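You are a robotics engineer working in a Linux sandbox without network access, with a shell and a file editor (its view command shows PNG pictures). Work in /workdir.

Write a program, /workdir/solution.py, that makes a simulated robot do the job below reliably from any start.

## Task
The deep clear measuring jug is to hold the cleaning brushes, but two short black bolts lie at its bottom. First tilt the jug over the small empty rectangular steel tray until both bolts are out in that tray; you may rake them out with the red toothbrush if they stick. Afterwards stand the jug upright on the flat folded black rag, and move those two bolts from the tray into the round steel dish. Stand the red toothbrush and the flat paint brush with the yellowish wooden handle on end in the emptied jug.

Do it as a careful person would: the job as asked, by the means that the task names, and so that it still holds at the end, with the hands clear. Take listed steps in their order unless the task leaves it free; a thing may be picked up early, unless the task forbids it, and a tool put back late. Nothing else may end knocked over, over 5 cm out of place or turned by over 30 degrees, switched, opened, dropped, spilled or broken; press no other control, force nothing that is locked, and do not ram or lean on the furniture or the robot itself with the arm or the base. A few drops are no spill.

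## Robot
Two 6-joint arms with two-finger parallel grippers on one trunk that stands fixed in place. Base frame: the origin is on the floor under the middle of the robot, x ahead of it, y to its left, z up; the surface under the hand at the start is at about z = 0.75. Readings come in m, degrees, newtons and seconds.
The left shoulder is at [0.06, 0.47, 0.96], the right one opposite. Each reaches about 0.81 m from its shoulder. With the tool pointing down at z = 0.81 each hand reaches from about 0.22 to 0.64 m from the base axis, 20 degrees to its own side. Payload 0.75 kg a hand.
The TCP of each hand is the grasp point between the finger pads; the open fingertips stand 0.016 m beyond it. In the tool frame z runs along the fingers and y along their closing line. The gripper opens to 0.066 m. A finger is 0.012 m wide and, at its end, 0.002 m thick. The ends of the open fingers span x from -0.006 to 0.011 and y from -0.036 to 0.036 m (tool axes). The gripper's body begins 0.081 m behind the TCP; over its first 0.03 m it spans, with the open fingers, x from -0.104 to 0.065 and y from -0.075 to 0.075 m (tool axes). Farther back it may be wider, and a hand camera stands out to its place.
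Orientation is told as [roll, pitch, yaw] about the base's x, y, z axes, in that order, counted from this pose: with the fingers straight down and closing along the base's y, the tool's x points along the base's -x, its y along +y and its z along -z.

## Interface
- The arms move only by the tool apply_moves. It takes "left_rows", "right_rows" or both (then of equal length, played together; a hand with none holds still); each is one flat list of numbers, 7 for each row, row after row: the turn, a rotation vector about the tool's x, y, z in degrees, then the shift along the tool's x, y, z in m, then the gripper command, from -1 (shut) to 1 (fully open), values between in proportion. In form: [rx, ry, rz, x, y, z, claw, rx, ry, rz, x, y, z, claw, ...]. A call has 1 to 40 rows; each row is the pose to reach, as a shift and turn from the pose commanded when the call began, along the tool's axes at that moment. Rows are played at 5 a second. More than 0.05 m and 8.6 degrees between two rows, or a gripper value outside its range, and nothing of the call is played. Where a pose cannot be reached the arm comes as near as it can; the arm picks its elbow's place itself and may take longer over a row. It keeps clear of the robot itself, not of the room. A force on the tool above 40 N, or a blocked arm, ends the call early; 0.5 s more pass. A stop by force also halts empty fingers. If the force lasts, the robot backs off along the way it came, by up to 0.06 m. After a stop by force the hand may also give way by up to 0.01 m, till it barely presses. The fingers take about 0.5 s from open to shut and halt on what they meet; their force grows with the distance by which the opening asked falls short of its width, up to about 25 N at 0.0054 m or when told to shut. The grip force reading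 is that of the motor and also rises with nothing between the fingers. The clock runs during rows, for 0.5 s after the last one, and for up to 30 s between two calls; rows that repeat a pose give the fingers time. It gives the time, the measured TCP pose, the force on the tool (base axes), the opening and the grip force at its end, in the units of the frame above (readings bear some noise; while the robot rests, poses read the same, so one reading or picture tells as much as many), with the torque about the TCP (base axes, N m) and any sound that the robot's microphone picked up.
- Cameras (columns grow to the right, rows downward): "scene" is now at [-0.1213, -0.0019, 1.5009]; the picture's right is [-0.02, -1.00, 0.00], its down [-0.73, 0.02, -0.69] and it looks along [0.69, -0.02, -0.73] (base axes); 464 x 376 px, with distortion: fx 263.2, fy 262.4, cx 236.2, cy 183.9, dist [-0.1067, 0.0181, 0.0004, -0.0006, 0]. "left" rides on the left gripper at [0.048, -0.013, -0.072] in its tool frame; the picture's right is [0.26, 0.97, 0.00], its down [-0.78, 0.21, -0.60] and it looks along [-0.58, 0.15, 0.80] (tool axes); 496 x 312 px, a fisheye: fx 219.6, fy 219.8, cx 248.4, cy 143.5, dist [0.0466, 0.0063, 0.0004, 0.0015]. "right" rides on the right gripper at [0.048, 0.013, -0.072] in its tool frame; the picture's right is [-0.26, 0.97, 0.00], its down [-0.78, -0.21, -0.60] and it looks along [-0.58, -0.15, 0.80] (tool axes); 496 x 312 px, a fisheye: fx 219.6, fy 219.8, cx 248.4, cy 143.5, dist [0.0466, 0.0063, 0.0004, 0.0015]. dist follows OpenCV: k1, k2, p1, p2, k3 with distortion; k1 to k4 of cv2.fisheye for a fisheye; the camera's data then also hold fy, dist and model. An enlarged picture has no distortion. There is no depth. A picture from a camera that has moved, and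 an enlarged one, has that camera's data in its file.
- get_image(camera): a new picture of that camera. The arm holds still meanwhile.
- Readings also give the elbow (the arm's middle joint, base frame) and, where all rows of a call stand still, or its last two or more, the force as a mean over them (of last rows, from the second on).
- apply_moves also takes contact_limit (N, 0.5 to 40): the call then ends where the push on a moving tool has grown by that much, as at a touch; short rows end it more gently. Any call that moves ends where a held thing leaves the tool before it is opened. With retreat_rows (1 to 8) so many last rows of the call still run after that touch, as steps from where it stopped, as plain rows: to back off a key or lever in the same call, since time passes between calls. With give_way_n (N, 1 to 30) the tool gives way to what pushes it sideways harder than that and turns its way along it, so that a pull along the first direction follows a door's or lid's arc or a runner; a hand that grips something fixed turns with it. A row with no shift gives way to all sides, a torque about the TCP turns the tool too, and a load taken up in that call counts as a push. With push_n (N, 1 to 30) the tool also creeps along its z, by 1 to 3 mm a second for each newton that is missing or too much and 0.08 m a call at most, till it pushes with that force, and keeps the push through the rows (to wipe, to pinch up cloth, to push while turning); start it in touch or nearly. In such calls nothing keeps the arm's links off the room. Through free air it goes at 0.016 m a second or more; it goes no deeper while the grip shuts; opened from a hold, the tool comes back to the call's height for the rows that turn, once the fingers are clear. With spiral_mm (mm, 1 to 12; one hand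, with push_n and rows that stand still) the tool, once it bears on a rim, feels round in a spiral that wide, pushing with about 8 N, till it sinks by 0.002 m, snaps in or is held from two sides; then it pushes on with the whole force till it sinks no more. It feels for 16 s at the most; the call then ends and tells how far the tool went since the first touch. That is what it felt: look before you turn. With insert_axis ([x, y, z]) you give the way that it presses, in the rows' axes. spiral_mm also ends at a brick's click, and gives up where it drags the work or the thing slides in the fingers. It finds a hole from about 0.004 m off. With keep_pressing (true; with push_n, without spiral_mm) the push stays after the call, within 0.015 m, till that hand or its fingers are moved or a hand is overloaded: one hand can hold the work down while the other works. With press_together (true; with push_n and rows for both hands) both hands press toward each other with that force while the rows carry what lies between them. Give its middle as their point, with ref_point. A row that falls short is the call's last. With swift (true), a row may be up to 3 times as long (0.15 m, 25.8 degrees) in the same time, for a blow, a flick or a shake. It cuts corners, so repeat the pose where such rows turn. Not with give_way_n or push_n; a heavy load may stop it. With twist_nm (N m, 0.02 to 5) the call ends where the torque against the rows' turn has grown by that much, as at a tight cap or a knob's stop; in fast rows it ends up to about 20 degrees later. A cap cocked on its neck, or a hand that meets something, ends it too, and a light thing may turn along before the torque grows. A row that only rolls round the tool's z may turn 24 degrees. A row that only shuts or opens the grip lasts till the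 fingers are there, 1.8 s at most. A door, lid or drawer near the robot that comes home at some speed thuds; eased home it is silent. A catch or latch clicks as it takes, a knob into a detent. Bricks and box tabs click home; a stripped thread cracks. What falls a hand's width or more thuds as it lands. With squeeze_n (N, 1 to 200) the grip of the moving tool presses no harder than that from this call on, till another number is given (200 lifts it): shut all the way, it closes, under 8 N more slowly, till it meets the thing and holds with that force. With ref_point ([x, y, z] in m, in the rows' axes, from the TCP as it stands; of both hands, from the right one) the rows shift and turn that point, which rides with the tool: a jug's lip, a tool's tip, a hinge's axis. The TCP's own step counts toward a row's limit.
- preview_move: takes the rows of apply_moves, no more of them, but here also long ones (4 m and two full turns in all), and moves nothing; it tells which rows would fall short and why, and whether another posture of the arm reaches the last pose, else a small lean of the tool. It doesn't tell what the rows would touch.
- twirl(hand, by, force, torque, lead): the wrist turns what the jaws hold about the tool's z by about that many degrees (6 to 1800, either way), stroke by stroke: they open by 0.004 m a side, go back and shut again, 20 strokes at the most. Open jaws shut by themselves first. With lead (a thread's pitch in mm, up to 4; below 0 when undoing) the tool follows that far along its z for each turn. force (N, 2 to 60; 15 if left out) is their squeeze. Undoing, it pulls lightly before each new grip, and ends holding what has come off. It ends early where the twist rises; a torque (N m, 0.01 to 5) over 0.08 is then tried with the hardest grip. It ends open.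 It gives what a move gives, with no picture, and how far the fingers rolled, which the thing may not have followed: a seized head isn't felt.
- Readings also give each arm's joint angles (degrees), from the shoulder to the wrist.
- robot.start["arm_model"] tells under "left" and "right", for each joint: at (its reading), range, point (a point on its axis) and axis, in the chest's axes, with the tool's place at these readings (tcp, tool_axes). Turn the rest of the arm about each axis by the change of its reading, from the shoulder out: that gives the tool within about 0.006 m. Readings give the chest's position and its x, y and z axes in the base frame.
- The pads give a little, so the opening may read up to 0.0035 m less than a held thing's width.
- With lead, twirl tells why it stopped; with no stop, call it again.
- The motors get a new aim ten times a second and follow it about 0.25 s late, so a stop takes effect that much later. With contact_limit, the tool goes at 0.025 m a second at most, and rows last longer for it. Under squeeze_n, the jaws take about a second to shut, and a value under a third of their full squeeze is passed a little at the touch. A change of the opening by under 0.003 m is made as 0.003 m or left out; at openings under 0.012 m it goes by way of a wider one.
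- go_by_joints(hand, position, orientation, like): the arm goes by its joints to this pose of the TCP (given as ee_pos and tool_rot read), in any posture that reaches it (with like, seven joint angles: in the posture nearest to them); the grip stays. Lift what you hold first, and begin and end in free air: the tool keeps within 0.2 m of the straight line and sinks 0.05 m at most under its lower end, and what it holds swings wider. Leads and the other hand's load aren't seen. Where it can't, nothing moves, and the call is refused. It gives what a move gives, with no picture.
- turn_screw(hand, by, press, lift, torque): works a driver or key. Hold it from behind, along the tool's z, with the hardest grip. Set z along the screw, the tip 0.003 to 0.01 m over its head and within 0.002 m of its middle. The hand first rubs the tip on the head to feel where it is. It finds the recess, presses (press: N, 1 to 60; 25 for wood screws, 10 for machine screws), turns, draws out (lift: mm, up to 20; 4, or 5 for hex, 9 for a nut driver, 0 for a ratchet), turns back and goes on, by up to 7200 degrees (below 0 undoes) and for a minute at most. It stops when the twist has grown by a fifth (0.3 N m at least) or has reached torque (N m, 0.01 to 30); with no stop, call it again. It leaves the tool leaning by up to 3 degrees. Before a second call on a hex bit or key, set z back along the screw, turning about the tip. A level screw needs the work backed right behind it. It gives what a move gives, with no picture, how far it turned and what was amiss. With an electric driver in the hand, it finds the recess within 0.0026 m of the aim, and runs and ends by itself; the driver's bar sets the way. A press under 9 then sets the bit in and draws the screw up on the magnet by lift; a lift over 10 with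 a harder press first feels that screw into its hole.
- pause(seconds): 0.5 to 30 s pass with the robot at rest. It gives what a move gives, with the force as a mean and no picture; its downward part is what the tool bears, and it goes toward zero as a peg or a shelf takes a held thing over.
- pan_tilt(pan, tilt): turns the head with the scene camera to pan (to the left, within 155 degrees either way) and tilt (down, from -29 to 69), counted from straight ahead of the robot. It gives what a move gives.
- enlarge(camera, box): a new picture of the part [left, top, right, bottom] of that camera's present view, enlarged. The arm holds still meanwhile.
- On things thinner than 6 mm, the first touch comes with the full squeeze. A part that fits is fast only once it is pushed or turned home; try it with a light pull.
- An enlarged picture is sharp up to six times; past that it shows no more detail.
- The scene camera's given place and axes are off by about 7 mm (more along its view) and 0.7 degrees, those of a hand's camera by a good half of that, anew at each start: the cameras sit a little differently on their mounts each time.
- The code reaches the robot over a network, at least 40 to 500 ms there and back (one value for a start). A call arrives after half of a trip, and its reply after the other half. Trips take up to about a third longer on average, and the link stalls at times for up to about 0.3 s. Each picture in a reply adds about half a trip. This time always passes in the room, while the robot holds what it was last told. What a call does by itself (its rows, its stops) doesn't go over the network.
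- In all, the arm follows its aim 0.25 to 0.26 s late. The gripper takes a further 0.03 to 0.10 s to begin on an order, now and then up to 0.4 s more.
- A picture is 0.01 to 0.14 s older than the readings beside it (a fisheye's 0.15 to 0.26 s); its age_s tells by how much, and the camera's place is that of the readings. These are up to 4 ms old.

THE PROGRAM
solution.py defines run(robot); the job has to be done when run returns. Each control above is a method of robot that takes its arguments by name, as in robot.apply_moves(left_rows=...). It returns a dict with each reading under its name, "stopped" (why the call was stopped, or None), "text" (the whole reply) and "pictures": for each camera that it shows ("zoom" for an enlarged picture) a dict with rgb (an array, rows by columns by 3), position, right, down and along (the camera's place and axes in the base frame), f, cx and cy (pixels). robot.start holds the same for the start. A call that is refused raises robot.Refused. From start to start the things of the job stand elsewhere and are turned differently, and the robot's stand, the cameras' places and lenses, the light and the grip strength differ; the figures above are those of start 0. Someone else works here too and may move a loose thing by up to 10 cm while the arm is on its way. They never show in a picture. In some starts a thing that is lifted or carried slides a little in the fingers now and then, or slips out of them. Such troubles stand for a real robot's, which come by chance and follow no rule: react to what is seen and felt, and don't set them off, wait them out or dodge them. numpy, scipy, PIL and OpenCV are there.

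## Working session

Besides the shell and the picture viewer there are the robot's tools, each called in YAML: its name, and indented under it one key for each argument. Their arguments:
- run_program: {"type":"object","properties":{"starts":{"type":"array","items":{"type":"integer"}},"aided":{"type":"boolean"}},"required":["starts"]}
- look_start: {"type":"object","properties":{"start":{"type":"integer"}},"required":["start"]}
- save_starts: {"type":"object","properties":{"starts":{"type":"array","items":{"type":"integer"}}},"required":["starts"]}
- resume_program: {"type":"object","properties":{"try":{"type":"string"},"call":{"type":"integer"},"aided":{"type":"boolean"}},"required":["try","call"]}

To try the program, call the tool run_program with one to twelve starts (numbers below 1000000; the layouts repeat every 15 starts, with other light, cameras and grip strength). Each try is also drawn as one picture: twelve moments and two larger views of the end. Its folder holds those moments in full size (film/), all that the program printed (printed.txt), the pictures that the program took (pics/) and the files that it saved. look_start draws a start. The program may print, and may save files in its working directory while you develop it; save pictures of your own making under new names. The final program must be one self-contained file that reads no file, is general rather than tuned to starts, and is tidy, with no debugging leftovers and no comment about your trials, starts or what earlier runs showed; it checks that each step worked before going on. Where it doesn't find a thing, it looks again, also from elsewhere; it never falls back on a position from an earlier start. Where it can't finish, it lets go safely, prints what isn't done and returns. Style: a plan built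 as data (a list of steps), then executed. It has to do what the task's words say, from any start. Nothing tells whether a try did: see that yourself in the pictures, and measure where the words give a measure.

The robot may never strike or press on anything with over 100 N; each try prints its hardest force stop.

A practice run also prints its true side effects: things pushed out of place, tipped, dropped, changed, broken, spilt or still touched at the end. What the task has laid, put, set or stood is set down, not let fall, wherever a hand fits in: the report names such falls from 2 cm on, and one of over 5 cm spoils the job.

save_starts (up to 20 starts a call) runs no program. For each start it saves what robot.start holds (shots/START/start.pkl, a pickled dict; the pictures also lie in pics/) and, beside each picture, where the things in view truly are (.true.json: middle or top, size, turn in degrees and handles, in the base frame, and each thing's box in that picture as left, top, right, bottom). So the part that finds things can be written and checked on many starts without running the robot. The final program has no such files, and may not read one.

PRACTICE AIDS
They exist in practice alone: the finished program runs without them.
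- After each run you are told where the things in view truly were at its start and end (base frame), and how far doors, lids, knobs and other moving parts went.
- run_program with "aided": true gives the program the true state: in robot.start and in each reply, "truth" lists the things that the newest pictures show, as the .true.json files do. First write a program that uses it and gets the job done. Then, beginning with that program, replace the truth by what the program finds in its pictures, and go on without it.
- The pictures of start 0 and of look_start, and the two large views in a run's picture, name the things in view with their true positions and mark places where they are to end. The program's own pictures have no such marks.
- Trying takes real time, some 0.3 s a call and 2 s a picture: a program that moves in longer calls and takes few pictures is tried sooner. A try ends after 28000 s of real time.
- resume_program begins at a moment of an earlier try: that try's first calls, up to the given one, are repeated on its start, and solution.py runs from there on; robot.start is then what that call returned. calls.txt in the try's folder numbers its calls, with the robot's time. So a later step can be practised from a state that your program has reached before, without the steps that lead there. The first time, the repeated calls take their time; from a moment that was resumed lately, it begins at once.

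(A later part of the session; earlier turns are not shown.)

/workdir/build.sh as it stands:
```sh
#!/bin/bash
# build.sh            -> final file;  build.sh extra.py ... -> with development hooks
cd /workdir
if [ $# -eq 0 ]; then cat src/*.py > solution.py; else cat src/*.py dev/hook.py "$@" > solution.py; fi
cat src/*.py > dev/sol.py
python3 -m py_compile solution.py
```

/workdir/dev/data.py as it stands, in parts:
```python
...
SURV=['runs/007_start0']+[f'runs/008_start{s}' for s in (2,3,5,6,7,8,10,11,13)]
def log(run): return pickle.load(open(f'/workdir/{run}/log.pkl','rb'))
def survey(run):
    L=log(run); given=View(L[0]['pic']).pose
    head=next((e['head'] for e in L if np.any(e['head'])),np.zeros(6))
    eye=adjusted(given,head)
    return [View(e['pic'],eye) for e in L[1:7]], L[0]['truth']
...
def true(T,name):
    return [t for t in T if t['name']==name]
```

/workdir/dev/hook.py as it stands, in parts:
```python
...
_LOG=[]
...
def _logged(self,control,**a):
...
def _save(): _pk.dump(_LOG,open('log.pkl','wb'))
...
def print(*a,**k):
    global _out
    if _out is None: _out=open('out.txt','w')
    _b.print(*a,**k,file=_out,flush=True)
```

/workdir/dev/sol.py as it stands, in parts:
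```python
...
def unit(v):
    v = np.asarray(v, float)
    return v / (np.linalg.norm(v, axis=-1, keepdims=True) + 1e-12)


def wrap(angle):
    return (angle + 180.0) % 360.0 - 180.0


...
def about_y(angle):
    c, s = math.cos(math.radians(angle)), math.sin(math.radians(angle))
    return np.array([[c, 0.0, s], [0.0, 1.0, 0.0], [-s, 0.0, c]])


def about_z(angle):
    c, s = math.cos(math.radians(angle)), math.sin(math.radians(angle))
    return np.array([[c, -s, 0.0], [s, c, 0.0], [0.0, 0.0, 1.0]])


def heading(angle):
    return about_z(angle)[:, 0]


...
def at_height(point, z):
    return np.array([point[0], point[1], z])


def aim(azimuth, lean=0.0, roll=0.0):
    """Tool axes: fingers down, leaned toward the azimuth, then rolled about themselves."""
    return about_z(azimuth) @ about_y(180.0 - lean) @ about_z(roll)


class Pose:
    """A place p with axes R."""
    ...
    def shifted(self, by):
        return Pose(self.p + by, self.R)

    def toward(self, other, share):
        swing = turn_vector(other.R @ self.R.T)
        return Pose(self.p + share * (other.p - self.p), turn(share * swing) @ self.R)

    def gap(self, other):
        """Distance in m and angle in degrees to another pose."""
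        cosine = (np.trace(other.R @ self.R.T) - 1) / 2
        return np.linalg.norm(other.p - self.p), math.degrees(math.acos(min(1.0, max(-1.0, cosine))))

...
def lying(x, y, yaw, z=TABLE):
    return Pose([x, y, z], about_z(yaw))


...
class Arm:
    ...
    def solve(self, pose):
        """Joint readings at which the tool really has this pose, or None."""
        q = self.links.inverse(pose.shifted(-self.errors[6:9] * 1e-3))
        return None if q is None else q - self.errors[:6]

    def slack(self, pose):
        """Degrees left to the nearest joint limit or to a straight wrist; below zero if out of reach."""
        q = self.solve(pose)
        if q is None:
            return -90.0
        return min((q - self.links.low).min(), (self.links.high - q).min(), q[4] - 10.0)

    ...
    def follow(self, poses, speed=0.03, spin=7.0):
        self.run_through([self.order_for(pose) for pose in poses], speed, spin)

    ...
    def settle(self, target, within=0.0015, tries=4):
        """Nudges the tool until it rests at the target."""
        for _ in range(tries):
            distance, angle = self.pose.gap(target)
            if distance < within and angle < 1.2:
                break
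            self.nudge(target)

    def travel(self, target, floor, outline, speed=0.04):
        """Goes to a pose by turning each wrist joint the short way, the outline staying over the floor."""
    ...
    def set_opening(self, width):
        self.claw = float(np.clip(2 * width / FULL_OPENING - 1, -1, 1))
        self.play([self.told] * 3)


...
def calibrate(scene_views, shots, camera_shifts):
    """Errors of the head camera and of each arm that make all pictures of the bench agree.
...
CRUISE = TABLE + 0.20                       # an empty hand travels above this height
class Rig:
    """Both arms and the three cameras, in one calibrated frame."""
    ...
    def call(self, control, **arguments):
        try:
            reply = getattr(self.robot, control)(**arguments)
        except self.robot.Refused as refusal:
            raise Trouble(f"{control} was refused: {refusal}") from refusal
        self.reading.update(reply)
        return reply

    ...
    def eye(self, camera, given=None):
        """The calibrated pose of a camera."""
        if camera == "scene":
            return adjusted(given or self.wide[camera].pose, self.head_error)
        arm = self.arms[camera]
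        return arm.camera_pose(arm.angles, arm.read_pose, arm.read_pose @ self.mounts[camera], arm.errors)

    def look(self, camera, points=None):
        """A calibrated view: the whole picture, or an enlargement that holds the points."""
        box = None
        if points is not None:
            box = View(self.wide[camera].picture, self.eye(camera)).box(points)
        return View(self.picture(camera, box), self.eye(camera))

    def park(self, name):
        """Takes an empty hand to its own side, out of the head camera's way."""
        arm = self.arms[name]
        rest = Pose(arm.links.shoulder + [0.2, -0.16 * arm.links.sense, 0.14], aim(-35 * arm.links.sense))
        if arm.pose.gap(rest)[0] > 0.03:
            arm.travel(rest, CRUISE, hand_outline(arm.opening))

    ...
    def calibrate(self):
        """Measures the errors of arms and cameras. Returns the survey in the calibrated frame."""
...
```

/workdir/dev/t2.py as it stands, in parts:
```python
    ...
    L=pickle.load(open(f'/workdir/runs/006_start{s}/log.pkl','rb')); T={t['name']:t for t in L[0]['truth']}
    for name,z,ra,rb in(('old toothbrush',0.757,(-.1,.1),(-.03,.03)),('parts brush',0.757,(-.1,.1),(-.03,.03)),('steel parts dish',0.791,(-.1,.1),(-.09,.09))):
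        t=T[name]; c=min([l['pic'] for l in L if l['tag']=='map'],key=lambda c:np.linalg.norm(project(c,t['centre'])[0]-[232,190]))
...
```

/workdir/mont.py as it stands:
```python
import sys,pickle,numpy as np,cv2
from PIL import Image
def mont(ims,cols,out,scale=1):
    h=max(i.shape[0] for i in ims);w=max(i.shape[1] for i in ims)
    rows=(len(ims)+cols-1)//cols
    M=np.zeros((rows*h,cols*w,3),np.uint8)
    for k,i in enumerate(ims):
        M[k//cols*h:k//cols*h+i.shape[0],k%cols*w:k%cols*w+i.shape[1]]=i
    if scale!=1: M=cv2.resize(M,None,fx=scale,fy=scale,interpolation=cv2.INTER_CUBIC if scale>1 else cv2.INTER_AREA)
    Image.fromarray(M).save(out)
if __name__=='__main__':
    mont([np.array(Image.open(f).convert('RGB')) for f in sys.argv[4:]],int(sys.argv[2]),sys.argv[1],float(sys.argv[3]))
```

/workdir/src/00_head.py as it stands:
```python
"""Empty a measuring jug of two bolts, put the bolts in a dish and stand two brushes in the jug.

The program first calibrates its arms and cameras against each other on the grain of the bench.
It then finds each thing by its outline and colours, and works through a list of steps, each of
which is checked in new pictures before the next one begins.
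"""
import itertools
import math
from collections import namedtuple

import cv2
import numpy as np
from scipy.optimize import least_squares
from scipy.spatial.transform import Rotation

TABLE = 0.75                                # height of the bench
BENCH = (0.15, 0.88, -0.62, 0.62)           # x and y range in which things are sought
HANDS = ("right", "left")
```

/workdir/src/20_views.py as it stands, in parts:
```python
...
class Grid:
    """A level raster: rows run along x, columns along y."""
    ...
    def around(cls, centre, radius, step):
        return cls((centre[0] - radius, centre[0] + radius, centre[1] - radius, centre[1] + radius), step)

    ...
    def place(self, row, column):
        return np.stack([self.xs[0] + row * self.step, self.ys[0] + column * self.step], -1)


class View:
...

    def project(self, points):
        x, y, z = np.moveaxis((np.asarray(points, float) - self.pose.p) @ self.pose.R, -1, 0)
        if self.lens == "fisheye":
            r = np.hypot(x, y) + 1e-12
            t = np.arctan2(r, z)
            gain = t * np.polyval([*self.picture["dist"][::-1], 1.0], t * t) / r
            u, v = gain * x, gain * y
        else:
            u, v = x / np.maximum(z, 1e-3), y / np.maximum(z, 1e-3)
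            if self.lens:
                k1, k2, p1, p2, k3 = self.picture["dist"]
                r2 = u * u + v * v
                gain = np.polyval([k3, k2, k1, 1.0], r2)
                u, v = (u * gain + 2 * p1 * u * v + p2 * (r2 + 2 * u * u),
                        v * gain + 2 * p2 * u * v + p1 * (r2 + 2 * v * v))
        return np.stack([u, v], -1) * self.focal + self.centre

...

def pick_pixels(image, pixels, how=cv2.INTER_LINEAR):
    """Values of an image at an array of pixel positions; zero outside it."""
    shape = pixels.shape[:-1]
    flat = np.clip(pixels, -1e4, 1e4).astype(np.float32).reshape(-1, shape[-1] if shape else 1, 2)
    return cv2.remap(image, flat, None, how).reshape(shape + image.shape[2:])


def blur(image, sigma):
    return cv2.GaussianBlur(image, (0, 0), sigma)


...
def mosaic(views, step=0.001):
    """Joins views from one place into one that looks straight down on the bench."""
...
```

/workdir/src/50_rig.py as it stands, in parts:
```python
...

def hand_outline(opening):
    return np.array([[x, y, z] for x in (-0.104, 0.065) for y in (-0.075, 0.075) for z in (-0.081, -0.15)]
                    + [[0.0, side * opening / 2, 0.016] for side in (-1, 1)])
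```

View /workdir/v/a.png

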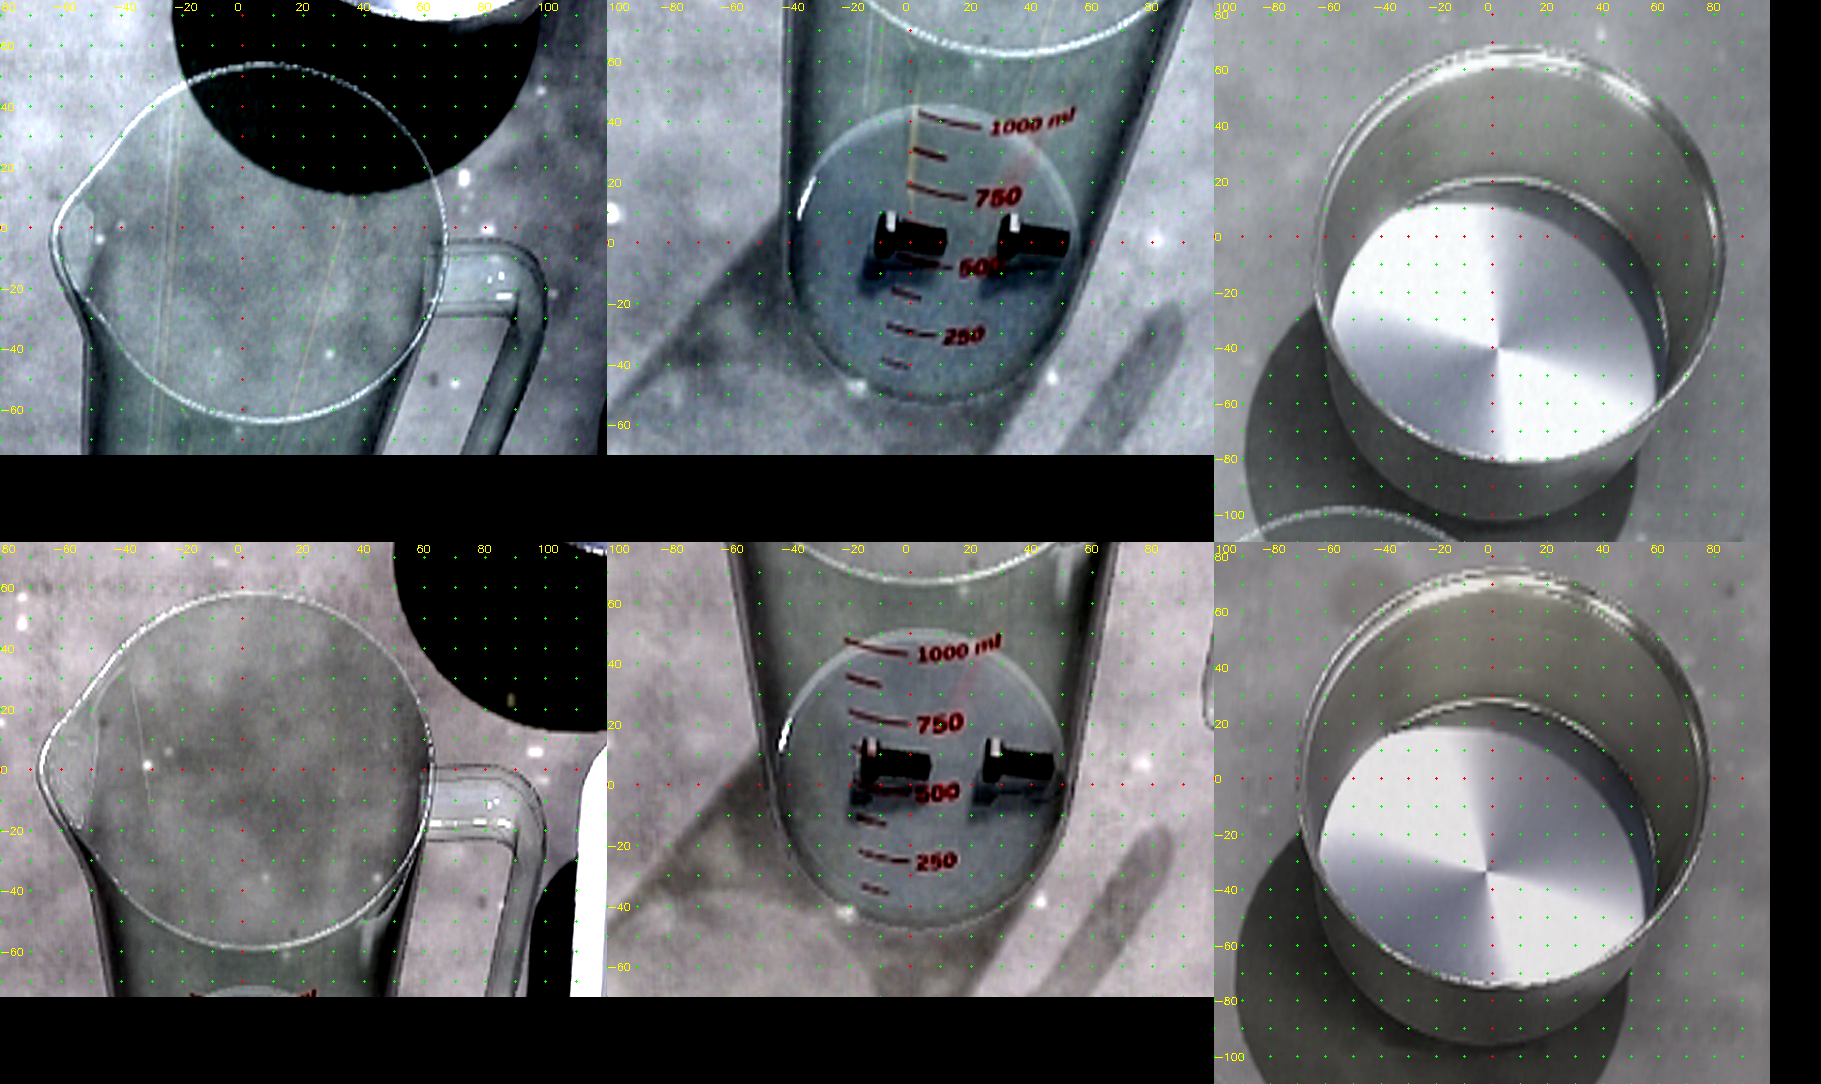

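```bash
cd /workdir && cat > src/25_things.py <<'E'
# ---------------------------------------------------------------- what the things look like

# Each probe compares a colour measure at one point of a thing with that at two points beside it.
Probes = namedtuple("Probes", "points tint full weight")
BRIGHT, DARK, RED, YELLOW, PALE = range(5)
TINTS = np.array([[1 / 3, 1 / 3, 1 / 3], [-1 / 3, -1 / 3, -1 / 3], [1, -1, 0], [0.7, 0.3, -1], [-0.7, -0.3, 1]], np.float32)


def probes(here, sides, z, tint, full, weight):
    """Probes at points given in mm, with the offsets of their two neighbours."""
    here = np.array(here, float)
    flat = np.stack([here, here + sides[0], here + sides[1]], 1)
    ones = np.ones(len(here))
    return Probes(np.dstack([flat, np.full(flat.shape[:2], z)]) * 1e-3, (ones * tint).astype(int),
                  ones * full, ones * weight / len(here))


def loop_probes(corners, count, offsets, *rest):
    """Probes round an anticlockwise outline; the three offsets count outward from it."""
    closed = np.array([*corners, corners[0]], float)
    marks = np.r_[0, np.cumsum(np.linalg.norm(np.diff(closed, axis=0), axis=1))]
    at = (np.arange(count) + 0.5) * marks[-1] / count
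    here, ahead, behind = (np.stack([np.interp(at + d, marks, c) for c in closed.T], 1) for d in (0, 1, -1))
    out = unit(ahead - behind)[:, ::-1] * [1, -1]
    return probes(here + offsets[0] * out, [(o - offsets[0]) * out for o in offsets[1:]], *rest)


def bar_probes(start, end, width, *rest):
    """Probes along the x axis that look to both sides of it."""
    return probes([[x, 0] for x in np.linspace(start, end, 5)], ([0, width], [0, -width]), *rest)


def joined(*parts):
    whole = Probes(*(np.concatenate(field) for field in zip(*parts)))
    return whole._replace(weight=whole.weight / whole.weight.sum())


def ring(radius, count=72):
    angles = np.linspace(0, 2 * np.pi, count, endpoint=False)
    return np.reshape(radius, (-1, 1)) * np.stack([np.cos(angles), np.sin(angles)], 1)


def rounded_box(half_x, half_y, radius):
    arc = ring(radius, 32) @ about_z(5.6)[:2, :2].T
    return arc + np.sign(arc) * [half_x - radius, half_y - radius]


# The jug's x axis points to its spout, that of a brush to its bristles, that of the rag to its wide part.
JUG_HEIGHT, JUG_RADIUS, JUG_FOOT, JUG_SPOUT = 0.1445, 0.059, 0.050, 0.071
JUG_RIM = ring(59 + 12 * np.exp(-(wrap(np.arange(0, 360, 5)) / 20) ** 2))
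TRAY_HALF, TRAY_FLOOR_HALF, TRAY_HEIGHT = (0.1405, 0.1025), (0.112, 0.074), 0.033
DISH_RADIUS, DISH_FOOT, DISH_HEIGHT = 0.075, 0.060, 0.041
RAG_OUTLINE = ((-33, 3), (-30, 24), (-97, 53), (-137, 25), (-97, -22), (-44, -26), (-31, -44), (5, -47),
               (38, -64), (76, -58), (96, -38), (130, -13), (138, 27), (126, 63), (58, 61))
RAG_MIDDLE = np.array([0.057, 0.0, 0.006])

# probes, the yaws worth trying, the step of the search and the least score of a find
Kind = namedtuple("Kind", "probes yaws step enough")
KINDS = {
    "jug": Kind(joined(loop_probes(JUG_RIM, 60, (0, -2.5, 2.5), 144.5, BRIGHT, 0.06, 3),
                       loop_probes(ring(48), 20, (0, -3, 3), 3, BRIGHT, 0.04, 0.6)),
                np.arange(0, 360, 12), 0.0015, 0.4),
    "tray": Kind(joined(loop_probes(rounded_box(140.5, 102.5, 35), 40, (-3, 4, 7), 33, BRIGHT, 0.3, 2),
                        loop_probes(rounded_box(140.5, 102.5, 35), 20, (-6, -15, -17), 33, BRIGHT, 0.3, 1)),
                 np.arange(0, 180, 4), 0.003, 0.45),
    "dish": Kind(joined(loop_probes(ring(73), 40, (0, -6, 4), 41, BRIGHT, 0.2, 2),
                        loop_probes(ring(30), 12, (0, 65, 65), 2, BRIGHT, 0.3, 1)),
                 np.zeros(1), 0.0015, 0.35),
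    "rag": Kind(loop_probes(RAG_OUTLINE, 50, (-5, 7, 7), 6, DARK, 0.5, 1), np.arange(0, 360, 6), 0.004, 0.5),
    "toothbrush": Kind(joined(bar_probes(-61, -31, 10, 7, RED, 0.35, 3),
                              probes([[-61, 0], [-31, 0]], [[[-9, 0], [9, 0]]] * 2, 7, RED, 0.3, 1),
                              bar_probes(-15, 45, 9, 7, YELLOW, 0.12, 1), bar_probes(-15, 45, 9, 7, BRIGHT, 0.2, 1)),
                       np.arange(0, 360, 5), 0.002, 0.5),
    "paint brush": Kind(joined(bar_probes(-40, 0, 13, 7, YELLOW, 0.3, 3), bar_probes(46, 66, 22, 7, YELLOW, 0.25, 1),
                               probes([[19, 0], [29, 7], [29, -7], [38, 0]], ([-29, 0], [26, 0]), 7, PALE, 0.25, 1.5),
                               probes([[-41, 0], [10, 0]], [[[-9, 0], [9, 0]]] * 2, 7, YELLOW, 0.3, 1.5)),
                        np.arange(0, 360, 5), 0.002, 0.5)}


def probe_value(here, first, second, full):
    """One for a clear contrast, zero where it is absent or hidden, a little less if it is reversed."""
    return np.nan_to_num(np.maximum(np.tanh((here - np.maximum(first, second)) / full), -0.3))


def likeness(view, model, places, axes):
    """How well the view agrees with a thing at each of many poses."""
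    points = model.points.reshape(-1, 3) @ np.swapaxes(axes, 1, 2) + places[:, None]
    colours = pick_pixels(view.colours, view.project(points), border=np.nan).reshape(len(places), -1, 3, 3)
    values = np.einsum("pnkc,nc->kpn", colours, TINTS[model.tint])
    return probe_value(*values, model.full) @ model.weight


def refine(views, model, pose, shift, swing, about=np.zeros(3)):
    """The pose nearby that fits the views best, and its score.

    Shift and swing give the doubt along and about the thing's own axes, in m and degrees.
    """
    chance = np.random.default_rng(0)
    free = np.r_[shift, swing] > 0
    middle, spread = np.zeros(free.sum()), np.diag(np.r_[shift, swing][free] ** 2)

    def placed(changes):
        full = np.zeros((len(changes), 6))
        full[:, free] = changes
        turns = Rotation.from_rotvec(full[:, 3:], degrees=True).as_matrix()
        return pose(full[:, :3] + about - turns @ about), pose.R @ turns

    def scores(changes):
        return np.mean([likeness(view, model, *placed(changes)) for view in views], axis=0)

    for count in (1500, 500, 400, 300, 300, 300):
        changes = np.r_[[middle], chance.multivariate_normal(middle, spread, count)]
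        best = changes[np.argsort(-scores(changes))[:12]]
        middle, spread = best.mean(0), 1.5 * np.cov(best.T) + 0.05 * spread
    places, axes = placed(middle[None])
    return Pose(places[0], axes[0]), scores(middle[None])[0]


def search(view, name, grid, z=TABLE):
    """The likeliest pose of an upright thing within the grid, and its score."""
    kind = KINDS[name]
    model, step = kind.probes, grid.step
    edge = int(np.abs(model.points[..., :2]).max() * 1.5 / step) + 1
    wide = Grid((grid.xs[0] - edge * step, grid.xs[-1] + (edge + 0.5) * step,
                 grid.ys[0] - edge * step, grid.ys[-1] + (edge + 0.5) * step), step)
    levels = {height: pick_pixels(view.colours, view.project(wide.points(z + height)), border=np.nan)
              for height in set(model.points[:, 0, 2])}
    keys = list(zip(model.points[:, 0, 2], model.tint))
    maps = {(height, tint): levels[height] @ TINTS[tint] for height, tint in set(keys)}
    rows, columns = grid.shape
    found = []
    for yaw in kind.yaws:
        cells = np.round((model.points @ about_z(yaw).T)[..., :2] / step).astype(int) + edge
        total = np.zeros(grid.shape, np.float32)
        for key, three, full, weight in zip(keys, cells, model.full, model.weight):
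            total += float(weight) * probe_value(*(maps[key][i:i + rows, j:j + columns] for i, j in three), float(full))
        found.append((total.max(), lying(*grid.place(*np.unravel_index(total.argmax(), grid.shape)), yaw, z)))
    swing = kind.yaws[1] / 2 if len(kind.yaws) > 1 else 0
    return max((refine([view], model, pose, (step, step, 0), (0, 0, swing))
                for _, pose in sorted(found, key=lambda f: -f[0])[:3]), key=lambda f: f[1])


E
python3 - <<'E'
import re
s=open('/workdir/src/20_views.py').read()
s=s.replace('''    def project(self, points):''','''    @functools.cached_property
    def colours(self):
        """Logarithms of red, green and blue; not a number where the room is hidden."""
        return np.where(self.free[..., None] > 0, np.log(self.rgb.astype(np.float32) + 12), np.float32("nan"))

    def project(self, points):''')
s=s.replace('''def pick_pixels(image, pixels, how=cv2.INTER_LINEAR):
    """Values of an image at an array of pixel positions; zero outside it."""''','''def pick_pixels(image, pixels, how=cv2.INTER_LINEAR, border=0):
    """Values of an image at an array of pixel positions."""''')
s=s.replace("cv2.remap(image, flat, None, how)","cv2.remap(image, flat, None, how, borderValue=(border,) * 3)")
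open('/workdir/src/20_views.py','w').write(s)
s=open('/workdir/src/00_head.py').read()
s=s.replace("import itertools","import functools\nimport itertools")
open('/workdir/src/00_head.py','w').write(s)
E
./build.sh && cat > dev/p1.py <<'E'
from data import *
import time
NAMES={'jug':'measuring jug','tray':'small steel tray','dish':'steel parts dish','rag':'folded dark rag','toothbrush':'old toothbrush','paint brush':'parts brush'}
for r in SURV:
    vs,T=survey(r); m=mosaic(vs); print(r[5:],end=' ')
    for n in sys.argv[1:] or NAMES:
        t=true(T,NAMES[n])[0]; c=np.array(t['centre']); y=t['yaw']
        if n=='jug': c=c-0.015*heading(y); y+=180
        if n=='tray': y+=90
        t0=time.time(); P,s=search(m,n,Grid(BENCH,KINDS[n].step))
        print(f"|{n[:4]} {s:.2f} {(P.p-c)[0]*1e3:.0f},{(P.p-c)[1]*1e3:.0f},{wrap(P.yaw-y):.0f} {time.time()-t0:.0f}s",end=' ')
    print()
E
cd dev && python3 p1.py
```

```text
007_start0 |jug 0.50 -7,-5,3 7s |tray 0.95 -13,-2,-1 2s |dish 0.29 -12,-9,97 0s |rag 0.93 -8,-2,-1 1s |toot 0.86 -9,-1,2 2s |pain 0.85 -60,-81,-143 2s 
008_start2 |jug 0.63 -5,-8,3 7s |tray 0.94 -11,-6,-1 2s |dish 0.31 -6,-8,47 1s |rag 0.93 -8,-5,0 1s |toot 0.86 -7,-3,2 2s |pain 0.84 -62,374,180 2s 
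008_start3 |jug 0.47 -1,4,3 8s |tray 0.98 -2,4,1 2s |dish 0.34 0,8,90 0s |rag 0.94 -9,6,-1 1s |toot 0.84 1,6,3 2s |pain 0.88 -16,-49,169 2s 
008_start5 |jug 0.48 6,4,6 7s |tray 0.94 7,3,1 2s |dish 0.41 5,4,93 1s |rag 0.83 2,3,1 1s |toot 0.90 7,3,-1 2s |pain 0.91 -49,-22,-82 2s 
008_start6 |jug 0.54 -0,-3,3 7s |tray 0.92 -3,-3,-180 2s |dish 0.39 -2,-5,125 0s |rag 0.94 -4,-6,-1 1s |toot 0.83 -1,-1,2 2s |pain 0.87 -5,-1,-7 2s 
008_start7 |jug 0.40 1,3,3 7s |tray 0.96 -2,3,0 2s |dish 0.41 -1,2,-81 0s |rag 0.91 -1,4,1 1s |toot 0.88 2,4,2 2s |pain 0.89 -55,-68,-128 2s 
008_start8 |jug 0.65 -3,0,3 7s |tray 0.98 -6,2,-0 2s |dish 0.37 -5,-1,-132 0s |rag 0.92 -5,2,1 1s |toot 0.91 -6,1,-2 2s |pain 0.82 -7,0,6 2s 
008_start10 |jug 0.50 -0,5,5 7s |tray 0.94 -0,5,-180 2s |dish 0.28 2,-1,90 0s |rag 0.95 -7,6,-0 1s |toot 0.87 3,4,3 2s |pain 0.81 -60,164,-175 2s 
008_start11 |jug 0.46 -2,-4,5 8s |tray 0.97 -6,-4,-0 2s |dish 0.38 -3,-6,92 1s |rag 0.92 -3,-3,-1 1s |toot 0.91 -1,-1,1 2s |pain 0.91 -50,75,136 2s 
008_start13 |jug 0.60 9,0,4 10s |tray 0.92 6,2,180 2s |dish 0.34 7,-2,26 1s |rag 0.94 5,1,-1 1s |toot 0.88 8,-0,3 3s |pain 0.88 -52,192,-2 2s 
```

```bash
cd /workdir && python3 - <<'E'
s=open('/workdir/src/25_things.py').read()
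s=s.replace('''                               probes([[-41, 0], [10, 0]], [[[-9, 0], [9, 0]]] * 2, 7, YELLOW, 0.3, 1.5)),''','''                               probes([[-41, 0], [10, 0]], [[[-9, 0], [9, 0]]] * 2, 7, YELLOW, 0.3, 1.5),
                               probes([[-30, 0], [-15, 0], [5, 0]], ([-60, 0], [100, 0]), 7, YELLOW, 0.3, 2),
                               probes([[9, -7], [9, 7]], [[[0, -11], [0, 11]]] * 2, 7, YELLOW, 0.3, 1)),''')
open('/workdir/src/25_things.py','w').write(s)
E
cat > src/27_shapes.py <<'E'
# ---------------------------------------------------------------- solid shapes, as clouds of points

BEAM_FRONT, BEAM_TOP = 0.187, 0.84          # the beam that carries the arms
TIP = np.array([0.0045, 0.0, 0.016])        # between the fingertips, in tool axes


def loft(sections, spacing):
    """Points on the skin that joins outlines given in mm, each with its height."""
    rings = [np.c_[outline, np.full(len(outline), z)] for outline, z in sections]

    def between(a, b):
        return np.linspace(a, b, int(np.linalg.norm(b - a, axis=-1).max() / spacing) + 2)

    skin = np.concatenate([between(a, b) for a, b in zip(rings, rings[1:])])
    points = np.concatenate([between(skin[:, k - 1], skin[:, k]).reshape(-1, 3) for k in range(skin.shape[1])])
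    return 1e-3 * points[np.unique(np.round(points / spacing), axis=0, return_index=True)[1]]


def square(x0, x1, y0, y1):
    return np.array([[x0, y0], [x1, y0], [x1, y1], [x0, y1]], float)


def block(x0, x1, y0, y1, z0, z1, spacing):
    return loft([(square(x0, x1, y0, y1), z) for z in (z0, z1)], spacing)


# height, x range, and inner and outer face of a finger
FINGER = loft([(square(*outline), z) for z, *outline in (
    (16, -1, 10, 0, 2), (0, -7, 12, 1.4, 9), (-20, -15, 17, 3, 18), (-40, -24, 21, 4.8, 27),
    (-52, -27, 28, 5.8, 28), (-75, -20, 20, 7.7, 28))], 4)
HAND_BODY = (block(-22, 22, -76, 76, -73, -100, 10), block(20, 66, -26, 26, -70, -105, 10),
             block(-115, -20, -22, 22, -92, -138, 10), block(-40, 40, -40, 40, -100, -235, 16))


def hand_parts(opening):
    return [(FINGER + [0, opening / 2, 0]) * [1, side, 1] for side in (-1, 1)] + list(HAND_BODY)


def hand_outline(opening):
    return np.concatenate(hand_parts(opening))


JUG_HANDLE = np.r_[block(-90, -58, -10, 10, 129, 139, 3), block(-101, -90, -10, 10, 25, 135, 3)]
SOLIDS = {
    "jug": np.r_[loft([(ring(50), 0), (ring(58), 130), (JUG_RIM, 144.5)], 3), JUG_HANDLE],
    "tray": loft([(rounded_box(*size), z) for z, *size in (
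        (3, 115, 76, 12), (8, 120, 81, 16), (33, 128, 90, 24), (33, 140.5, 102.5, 35))], 2),
    "dish": loft([(ring(60), 2), (ring(72), 38), (ring(75), 41)], 3),
    "rag": loft([(np.array(RAG_OUTLINE[:6]), z) for z in (0, 14)], 4),
    "toothbrush": np.r_[block(-82, 53, -5, 5, 0, 9, 3), block(53, 81, -6, 6, 0, 15, 3)],
    "paint brush": np.r_[block(-75, 0, -8, 8, 0, 9, 3), block(0, 76, -14, 14, 0, 9, 3)],
    "bolt": np.r_[block(-11.5, 6, -3.5, 3.5, 0, 8, 2), block(6, 11.5, -5.5, 5.5, 0, 11, 2)]}


class Room:
    """Tells how far points are from the known things, the beam and the bench."""

    def __init__(self, things):
        clouds = [pose(SOLIDS[name]) for name, pose in things]
        self.tree = KDTree(np.concatenate(clouds + [np.zeros((1, 3))]))

    def clearance(self, points, enough=0.03):
        beam = np.maximum(points[:, 0] - BEAM_FRONT, points[:, 2] - BEAM_TOP).min()
        return min(beam, enough, self.tree.query(points, distance_upper_bound=enough)[0].min())


E
sed -i 's/^from scipy.spatial.transform import Rotation/from scipy.spatial import KDTree\nfrom scipy.spatial.transform import Rotation/' src/00_head.py
python3 - <<'E'
s=open('/workdir/src/50_rig.py').read()
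i=s.index('def hand_outline'); open('/workdir/src/50_rig.py','w').write(s[:i])
E
./build.sh; cd dev; python3 p1.py 'paint brush'; python3 - <<'E'
from data import *
print({k:len(v) for k,v in SOLIDS.items()},len(hand_outline(0.05)))
# dish radial profile
for r in SURV[:5]:
    vs,T=survey(r); m=mosaic(vs); P,s=search(m,'dish',Grid(BENCH,0.0015))
    rr=np.arange(62,82,1.0); 
    for a0 in (0,90,180):
        a=np.radians(np.arange(a0-40,a0+40,2.)); pts=np.stack([rr[:,None]*np.cos(a),rr[:,None]*np.sin(a),41+0*rr[:,None]*a],-1)*1e-3
        g=pick_pixels(m.log_grey,m.project(P(pts))).mean(1); print(a0,np.round((g-g[-1])*100).astype(int))
E
```

```text
007_start0 |pain 0.80 -59,63,-151 3s 
008_start2 |pain 0.80 -11,-7,5 3s 
008_start3 |pain 0.86 -16,-49,169 3s 
008_start5 |pain 0.84 -51,137,-82 3s 
008_start6 |pain 0.87 -5,-1,-7 2s 
008_start7 |pain 0.81 -3,3,7 3s 
008_start8 |pain 0.82 -32,382,5 3s 
008_start10 |pain 0.82 -4,3,6 3s 
008_start11 |pain 0.87 -6,-1,4 3s 
008_start13 |pain 0.85 -52,191,-4 3s 
{'jug': 6733, 'tray': 9392, 'dish': 2212, 'rag': 330, 'toothbrush': 548, 'paint brush': 528, 'bolt': 256} 1832
0 [-28 -27 -26 -23 -20 -15 -10  -6   4  20  31  31  22  10   4  10  14   7   1   0]
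90 [46 44 41 39 36 34 32 29 28 26 25 27 34 32 20  9  5  3  1  0]
180 [115 116 116 116 116 116 115 113 111 101  79  55  37  23  15  12  10   6   3   0]
0 [-12 -10  -8  -6  -2  10  22  25  25  26  20  13  12   7   2   0   0   0   0   0]
90 [18 16 14 12 10  9 16 28 24 13 18 18  0 -6 -4 -3 -2 -1  0  0]
180 [85 85 84 84 84 84 84 83 83 82 86 89 76 47 17  4  3  4  2  0]
0 [-30 -28 -25 -22 -17  -3  15  22  23  23  20  15  12   6   2   0   0   0   0   0]
90 [25 22 20 19 17 15 22 31 28 17 20 21  7 -2 -2 -2 -2 -1 -1  0]
180 [107 107 107 107 107 107 106 106 106 106 108 107  90  57  22   5   6   5   3   0]
0 [-19 -19 -18 -17 -16 -15 -13  -7   4  15  24  29  23   9   2   7   8   1  -1   0]
90 [14 11  9  7  5  3  2  1  1  2 14 26 17  3  4  6  1 -2 -1  0]
180 [84 84 83 83 82 82 81 81 79 78 75 57 32 14 11 12 10  6  2  0]
0 [-19 -19 -18 -17 -15 -12  -7   0   6  15  29  34  21   1  -1  12   9  -1  -2   0]
90 [32 30 27 25 23 21 19 18 14 15 32 34 18  9  1  1 -1 -1  0  0]
180 [96 96 96 95 95 94 94 93 91 89 89 69 32  5  7 10  8  5  3  0]
```

```bash
cd /workdir/dev; python3 - <<'E'
from data import *
for r in SURV:
    vs,T=survey(r); m=mosaic(vs); C=m.colours
    def ch(p):
        c=pick_pixels(C,m.project(np.array(p,float))).mean(0)-ref; return f"{c.mean():5.2f} {c[0]-c[1]:5.2f} {c[1]-c[2]:5.2f}"
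    ref=np.nanmedian(C[100:500].reshape(-1,3),axis=0)
    P,s=search(m,'toothbrush',Grid((0.2,0.4,-0.35,0.1),0.002))
    t=true(T,'old toothbrush')[0]; off=P.p-at_height(t['centre'],0.75)
    t=true(T,'parts brush')[0]; B=lying(*(np.array(t['centre'])+off)[:2],t['yaw'])
    col=m.rgb[:120,760:800].mean(1).astype(int); yel=col[:,0]-col[:,2]; idx=np.where(yel>30)[0]; x0=0.15+idx.min()*1e-3
    print(r[-7:],'wood',ch(B([[x,0,0.007] for x in np.arange(-.035,.01,.003)])),'| bris',ch(B([[x,y,0.007] for x in(.048,.052) for y in np.arange(-.008,.008,.002)])),'| strip',ch([[x0+.003,y,.75] for y in (.4,.42,-.4,-.42)]),'/',ch([[x0+.008,y,.75] for y in (.4,.42,-.4,-.42)]),'| red',ch(P([[x,0,.007] for x in (-.055,-.045,-.035)])),'| shaft',ch(P([[x,0,.007] for x in (-.015,0,.01,.03)])))
E
```

```text
_start0 wood  0.43  0.12  0.17 | bris -0.11  0.13  0.17 | strip -0.29  0.18  0.69 / -0.61  0.12  0.81 | red -0.15  0.71 -0.12 | shaft  0.17  0.08  0.05
_start2 wood  0.28  0.12  0.15 | bris -0.49  0.10  0.14 | strip -0.22  0.15  0.54 / -0.58  0.11  0.59 | red -0.31  0.77 -0.14 | shaft  0.15  0.08  0.05
_start3 wood  0.37  0.13  0.15 | bris -0.08  0.11  0.14 | strip -0.42  0.12  0.56 / -0.31  0.15  0.83 | red -0.13  0.75 -0.15 | shaft  0.14  0.09  0.06
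_start5 wood  0.39 -0.02  0.23 | bris  0.08  0.09  0.19 | strip -0.40  0.09  0.51 / -0.36  0.06  0.69 | red -0.21  0.81 -0.17 | shaft  0.28  0.04  0.04
_start6 wood  0.42  0.08  0.17 | bris -0.12  0.15  0.21 | strip -0.79  0.19  1.01 / -0.33  0.18  0.96 | red -0.22  0.71 -0.12 | shaft  0.12  0.09  0.07
_start7 wood  0.32  0.15  0.26 | bris -0.03  0.13  0.19 | strip -0.92  0.16  0.93 /  0.07  0.11  0.61 | red -0.12  0.67 -0.13 | shaft  0.23  0.07  0.05Traceback (most recent call last):
  File "<stdin>", line 10, in <module>
    return umr_minimum(a, axis, None, out, keepdims, initial, where)
ValueError: zero-size array to reduction operation minimum which has no identity
```

```bash
cd /workdir && python3 - <<'E'
s=open('/workdir/src/20_views.py').read()
a=s.index('    @functools.cached_property'); b=s.index('    def project')
s=s[:a]+'''    @functools.cached_property
    def colours(self):
        """Brightness, redness and the mild yellow of wood; not a number where the room is hidden."""
        red, green, blue = np.moveaxis(np.log(self.rgb.astype(np.float32) + 12), -1, 0)
        yellow = green - blue - np.median((green - blue)[self.free > 0])
        colours = np.dstack([(red + green + blue) / 3, blur(red - green, 0.7), blur(np.minimum(yellow, 0.5 - yellow), 0.8)])
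        colours[self.free == 0] = np.nan
        return colours

'''+s[b:]
open('/workdir/src/20_views.py','w').write(s)
s=open('/workdir/src/25_things.py').read()
a=s.index('BRIGHT, DARK'); b=s.index('def probes')
s=s[:a]+'''BRIGHT, RED, WOOD, DARK, _, PALE = range(6)
TINTS = np.r_[np.eye(3), -np.eye(3)].astype(np.float32)


'''+s[b:]
a=s.index('    "toothbrush": Kind'); b=s.index('def probe_value')
s=s[:a]+'''    "toothbrush": Kind(joined(bar_probes(-61, -31, 10, 7, RED, 0.35, 3),
                              probes([[-61, 0], [-31, 0]], [[[-9, 0], [9, 0]]] * 2, 7, RED, 0.3, 1),
                              bar_probes(-15, 45, 9, 7, RED, 0.07, 1), bar_probes(-15, 45, 9, 7, BRIGHT, 0.2, 1)),
                       np.arange(0, 360, 5), 0.002, 0.5),
    "paint brush": Kind(joined(bar_probes(-40, 0, 13, 7, WOOD, 0.12, 3), bar_probes(46, 66, 22, 7, WOOD, 0.12, 1),
                               bar_probes(-40, 0, 12, 7, BRIGHT, 0.3, 1), bar_probes(19, 38, 17, 7, BRIGHT, 0.3, 1),
                               probes([[19, 0], [29, 6], [29, -6], [38, 0]], ([-29, 0], [26, 0]), 7, PALE, 0.1, 1.5),
                               probes([[-41, 0], [11, 0]], [[[-8, 0], [8, 0]]] * 2, 7, WOOD, 0.12, 1.5),
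                               probes([[10, -8], [10, 8]], [[[0, -8], [0, 8]]] * 2, 7, WOOD, 0.12, 1)),
                        np.arange(0, 360, 5), 0.002, 0.45)}


'''+s[b:]
a=s.index('    "dish": Kind'); b=s.index('    "rag": Kind')
s=s[:a]+'''    "dish": Kind(joined(loop_probes(ring(72), 40, (0, 6, 7), 41, BRIGHT, 0.2, 2),
                        loop_probes(ring(72), 40, (0, -6, 6), 41, BRIGHT, 0.15, 2),
                        loop_probes(ring(35), 12, (0, 60, 60), 2, BRIGHT, 0.3, 1)),
                 np.zeros(1), 0.0015, 0.35),
'''+s[b:]
open('/workdir/src/25_things.py','w').write(s)
E
./build.sh; cd dev; python3 p1.py 'paint brush' toothbrush dish
```

```text
007_start0 |pain 0.83 -11,-5,1 4s |toot 0.89 -8,-1,2 2s |dish 0.34 -379,-132,97 1s 
008_start2 |pain 0.87 -8,-8,-2 4s |toot 0.88 -7,-3,3 2s |dish 0.39 -8,-10,47 1s 
008_start3 |pain 0.86 -2,2,1 4s |toot 0.89 2,5,3 2s |dish 0.37 -2,6,90 1s 
008_start5 |pain 0.91 8,4,3 4s |toot 0.90 8,3,-1 2s |dish 0.47 6,5,93 1s 
008_start6 |pain 0.87 -1,-0,-2 4s |toot 0.88 0,1,3 2s |dish 0.39 -1,-6,125 1s 
008_start7 |pain 0.93 -1,0,1 3s |toot 0.89 2,5,2 2s |dish 0.40 -0,1,-81 1s 
008_start8 |pain 0.93 -4,-3,-2 4s |toot 0.92 -5,1,-2 2s |dish 0.42 -5,0,-132 1s 
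008_start10 |pain 0.91 0,2,-1 4s |toot 0.88 2,4,3 2s |dish 0.34 -387,-100,90 1s 
008_start11 |pain 0.66 -1,-3,-5 3s |toot 0.93 -1,-1,1 2s |dish 0.48 -4,-6,92 1s 
008_start13 |pain 0.86 8,-3,-2 3s |toot 0.90 8,-0,3 2s |dish 0.37 8,-2,26 1s 
```

```bash
cd /workdir/dev; python3 - <<'E'
from data import *
ims=[]
for r in SURV[:8]:
    vs,T=survey(r); m=mosaic(vs,0.0007); t=true(T,'steel parts dish')[0]
    P,s=search(m,'dish',Grid.around(t['centre'],0.03,0.0015))
    rr=np.arange(55,88,0.33); a=np.radians(np.arange(0,360,0.5)+t['yaw'])
    pts=np.stack([rr[:,None]*np.cos(a),rr[:,None]*np.sin(a),41+0*rr[:,None]*a],-1)*1e-3
    im=pick_pixels(m.rgb,m.project(P(pts))).copy(); im[[15,45,75],::6]=(255,0,0); cv2.putText(im,f"{t['yaw']} {s:.2f}",(5,95),0,0.5,(255,255,0)); ims.append(im)
mont(ims,2,'/workdir/v/a.png',1.2)
E
```

```text
(no output)
```

View /workdir/v/a.png

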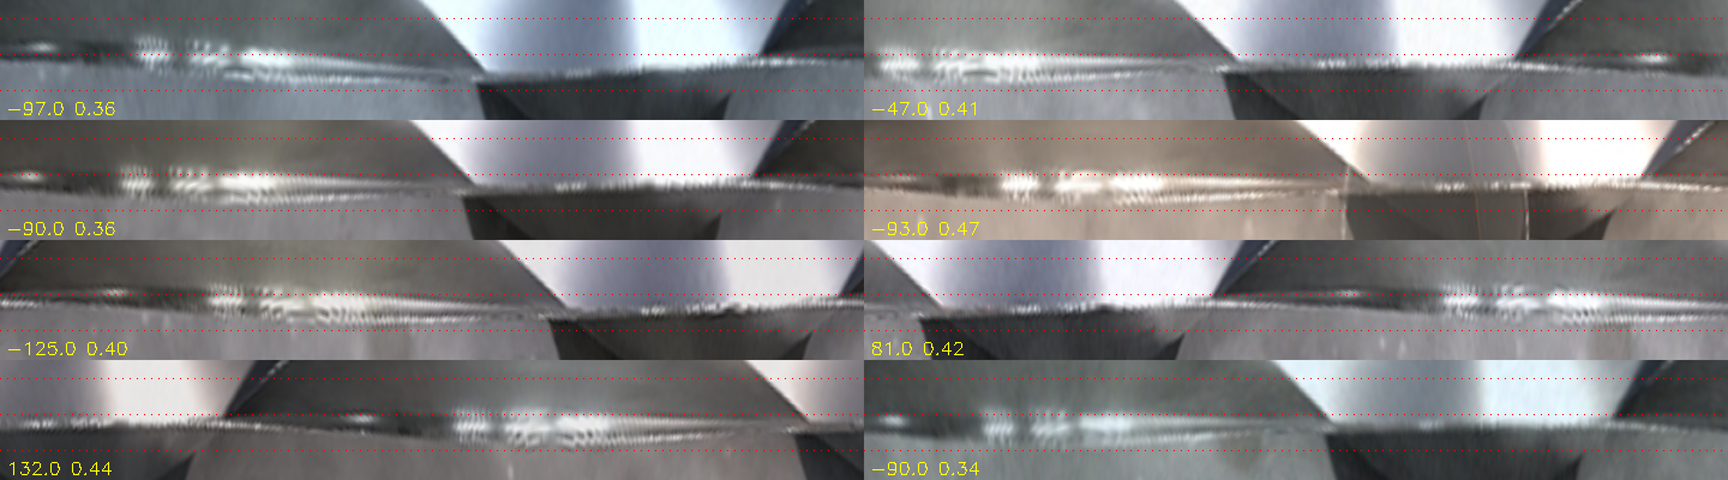

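```bash
cd /workdir && python3 - <<'E'
s=open('/workdir/src/20_views.py').read()
a=s.index('    @functools.cached_property'); b=s.index('    def project')
s=s[:a]+'''    @functools.cached_property
    def colours(self):
        """Brightness, redness, the mild yellow of wood, and edges; not a number where the room is hidden."""
        red, green, blue = np.moveaxis(np.log(self.rgb.astype(np.float32) + 12), -1, 0)
        grey = (red + green + blue) / 3
        yellow = green - blue - np.median((green - blue)[self.free > 0])
        edges = np.log(blur(np.hypot(*np.gradient(blur(grey, 0.7))), 1.0) + 0.008)
        colours = np.dstack([grey, blur(red - green, 0.7), blur(np.minimum(yellow, 0.5 - yellow), 0.8), edges])
        colours[self.free == 0] = np.nan
        return colours

'''+s[b:]
s=s.replace("(border,) * 3","(border,) * 4")
open('/workdir/src/20_views.py','w').write(s)
s=open('/workdir/src/25_things.py').read()
a=s.index('BRIGHT, RED'); b=s.index('def probes')
s=s[:a]+'''BRIGHT, RED, WOOD, EDGE, DARK, PALE = range(6)
TINTS = np.r_[np.eye(4), -np.eye(4)[[BRIGHT, WOOD]]].astype(np.float32)


'''+s[b:]
s=s.replace("reshape(len(places), -1, 3, 3)","reshape(len(places), -1, 3, 4)")
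a=s.index('    "dish": Kind'); b=s.index('    "rag": Kind')
s=s[:a]+'''    "dish": Kind(joined(loop_probes(ring(73.5), 48, (0, -8, 7), 40, EDGE, 0.5, 4),
                        loop_probes(ring(35), 12, (0, 60, 60), 2, BRIGHT, 0.3, 1)),
                 np.zeros(1), 0.0015, 0.45),
'''+s[b:]
open('/workdir/src/25_things.py','w').write(s)
E
./build.sh; cd dev; python3 p1.py dish
cat > e6.py <<'E'
def lerp(poses,step=0.02,spin=6):
    out=[poses[0]]
    for a,b in zip(poses,poses[1:]):
        d,g=a.gap(b); n=int(max(d/step,g/spin))+1
        out+=[a.toward(b,(k+1)/n) for k in range(n)]
    return out
def tr(tag,rig):
    T=_LOG[-1]['truth'] or []
    print(tag,[(t['name'][:9],t['centre'],t['yaw'],t['tilt']) for t in T if t['name'] in('measuring jug','short bolt')])
def run(robot):
    rig=Rig(robot)
    try:
        m=mosaic(rig.calibrate())
        th={n:search(m,n,Grid(BENCH,KINDS[n].step))[0] for n in('jug','tray','rag')}
        J,T=th['jug'],th['tray']; print('jug',J.p,J.yaw,'tray',T.p,T.yaw)
        arm=rig.arms['right']
        R=aim(0,68,180); G=Pose(np.array([-0.078,0,0.134])-R@np.array([0.0045,0,0.008]),R)
        g=J@G; pre=g.shifted(-0.05*g.R[:,2]); over=pre.shifted([0,0,0.07])
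        print('slack',arm.slack(g),arm.solve(g),'clear',Room(th.items()).clearance(g(hand_outline(0.055))))
        box=J([[x,y,z] for x in(-.11,.08) for y in(-.07,.07) for z in(0,.15)])
        top=J([[x,y,z] for x in(-.11,.08) for y in(-.07,.07) for z in(.12,.15)])
        for az,lean in((20,30),(90,10),(140,40)):
            _logged.tag='model'
            R=aim(az,lean,180 if az>30 else 0); P=Pose(J.p+[0,0,0.25]-0.03*R[:,2]-0.07*R[:,0]*(az>30),R)
            if arm.slack(P)>0: arm.travel(P,CRUISE-0.01,hand_outline(0.066)); rig.call('pause',seconds=0.5); rig.look('right',box)
        _logged.tag='over'
        arm.travel(over,CRUISE-0.03,hand_outline(0.066)); rig.look('right')
        arm.follow(lerp([arm.pose,pre])); arm.settle(pre); _logged.tag='pre'; rig.look('right'); rig.look('right',top)
        arm.follow(lerp([arm.pose,g]),0.015); arm.settle(g); _logged.tag='at'; rig.look('right'); rig.look('scene',box)
        arm.set_opening(0); _logged.tag='shut'; rig.look('right'); rig.look('scene',box); tr('shut',rig)
        lift=g.shifted([0,0,0.07]); arm.follow(lerp([g,lift]),0.015); _logged.tag='lift'; rig.look('right'); rig.look('scene',box+[0,0,0.07]); tr('lift',rig)
        lip=np.array([JUG_SPOUT,0,JUG_HEIGHT]); az=90
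        def pour(t):
            R=about_z(az)@about_y(t); h=np.interp(t,[0,60,90,110,150],[0.21,0.11,0.045,0.025,0.02])
            return Pose(T.p+[0,0,h]+0.0*heading(az)-R@lip,R)@G
        print([(t,round(arm.slack(pour(t)))) for t in range(0,151,15)])
        arm.follow(lerp([lift,pour(0)]),0.02)
        last=0
        for t in(60,90,105,115,125,135,145):
            arm.follow([pour(x) for x in np.linspace(last,t,8)],0.02,5); last=t; _logged.tag=f'pour{t}'
            rig.look('right'); rig.look('scene',T([[x,y,z] for x in(-.15,.15) for y in(-.2,.15) for z in(0,.15)])); tr(f'pour{t}',rig)
        arm.follow([pour(x) for x in np.linspace(last,0,20)],0.03,7); _logged.tag='back'; rig.look('right'); rig.look('scene');tr('back',rig)
        arm.follow(lerp([pour(0),lift,g.shifted([0,0,0.002])]),0.015); arm.set_opening(0.06); arm.follow(lerp([g,pre,over])); 
        for lean,roll,h in((0,0,0.12),(0,0,0.07)):
            arm.travel(Pose(T.p+[0,0,h+0.1],aim(20,lean,roll)),CRUISE-0.01,hand_outline(0.066)); arm.follow([Pose(T.p+[0,0,h],aim(20,lean,roll))]); _logged.tag='tray'; rig.call('pause',seconds=0.5)
            rig.look('right'); rig.look('right',T([[x,y,0] for x in(-.14,.14) for y in(-.1,.1)]))
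        arm.follow([Pose(T.p+[0,0,0.22],aim(20))]); rig.park('right'); rig.look('scene',T([[x,y,z] for x in(-.14,.14) for y in(-.1,.1) for z in(0,.03)])); tr('end',rig)
    except Trouble as e: print('TROUBLE',e)
    finally: _save()
E
cd ..; ./build.sh dev/e6.py
```

```text
007_start0 |dish 0.87 -10,-6,97 0s 
008_start2 |dish 0.84 -6,-12,47 1s 
008_start3 |dish 0.86 0,4,90 0s 
008_start5 |dish 0.89 7,7,93 1s 
008_start6 |dish 0.89 0,-4,125 0s 
008_start7 |dish 0.89 1,4,-81 0s 
008_start8 |dish 0.84 -3,0,-132 0s 
008_start10 |dish 0.84 2,4,90 0s 
008_start11 |dish 0.78 -1,-5,92 0s 
008_start13 |dish 0.88 9,1,26 0s 
```

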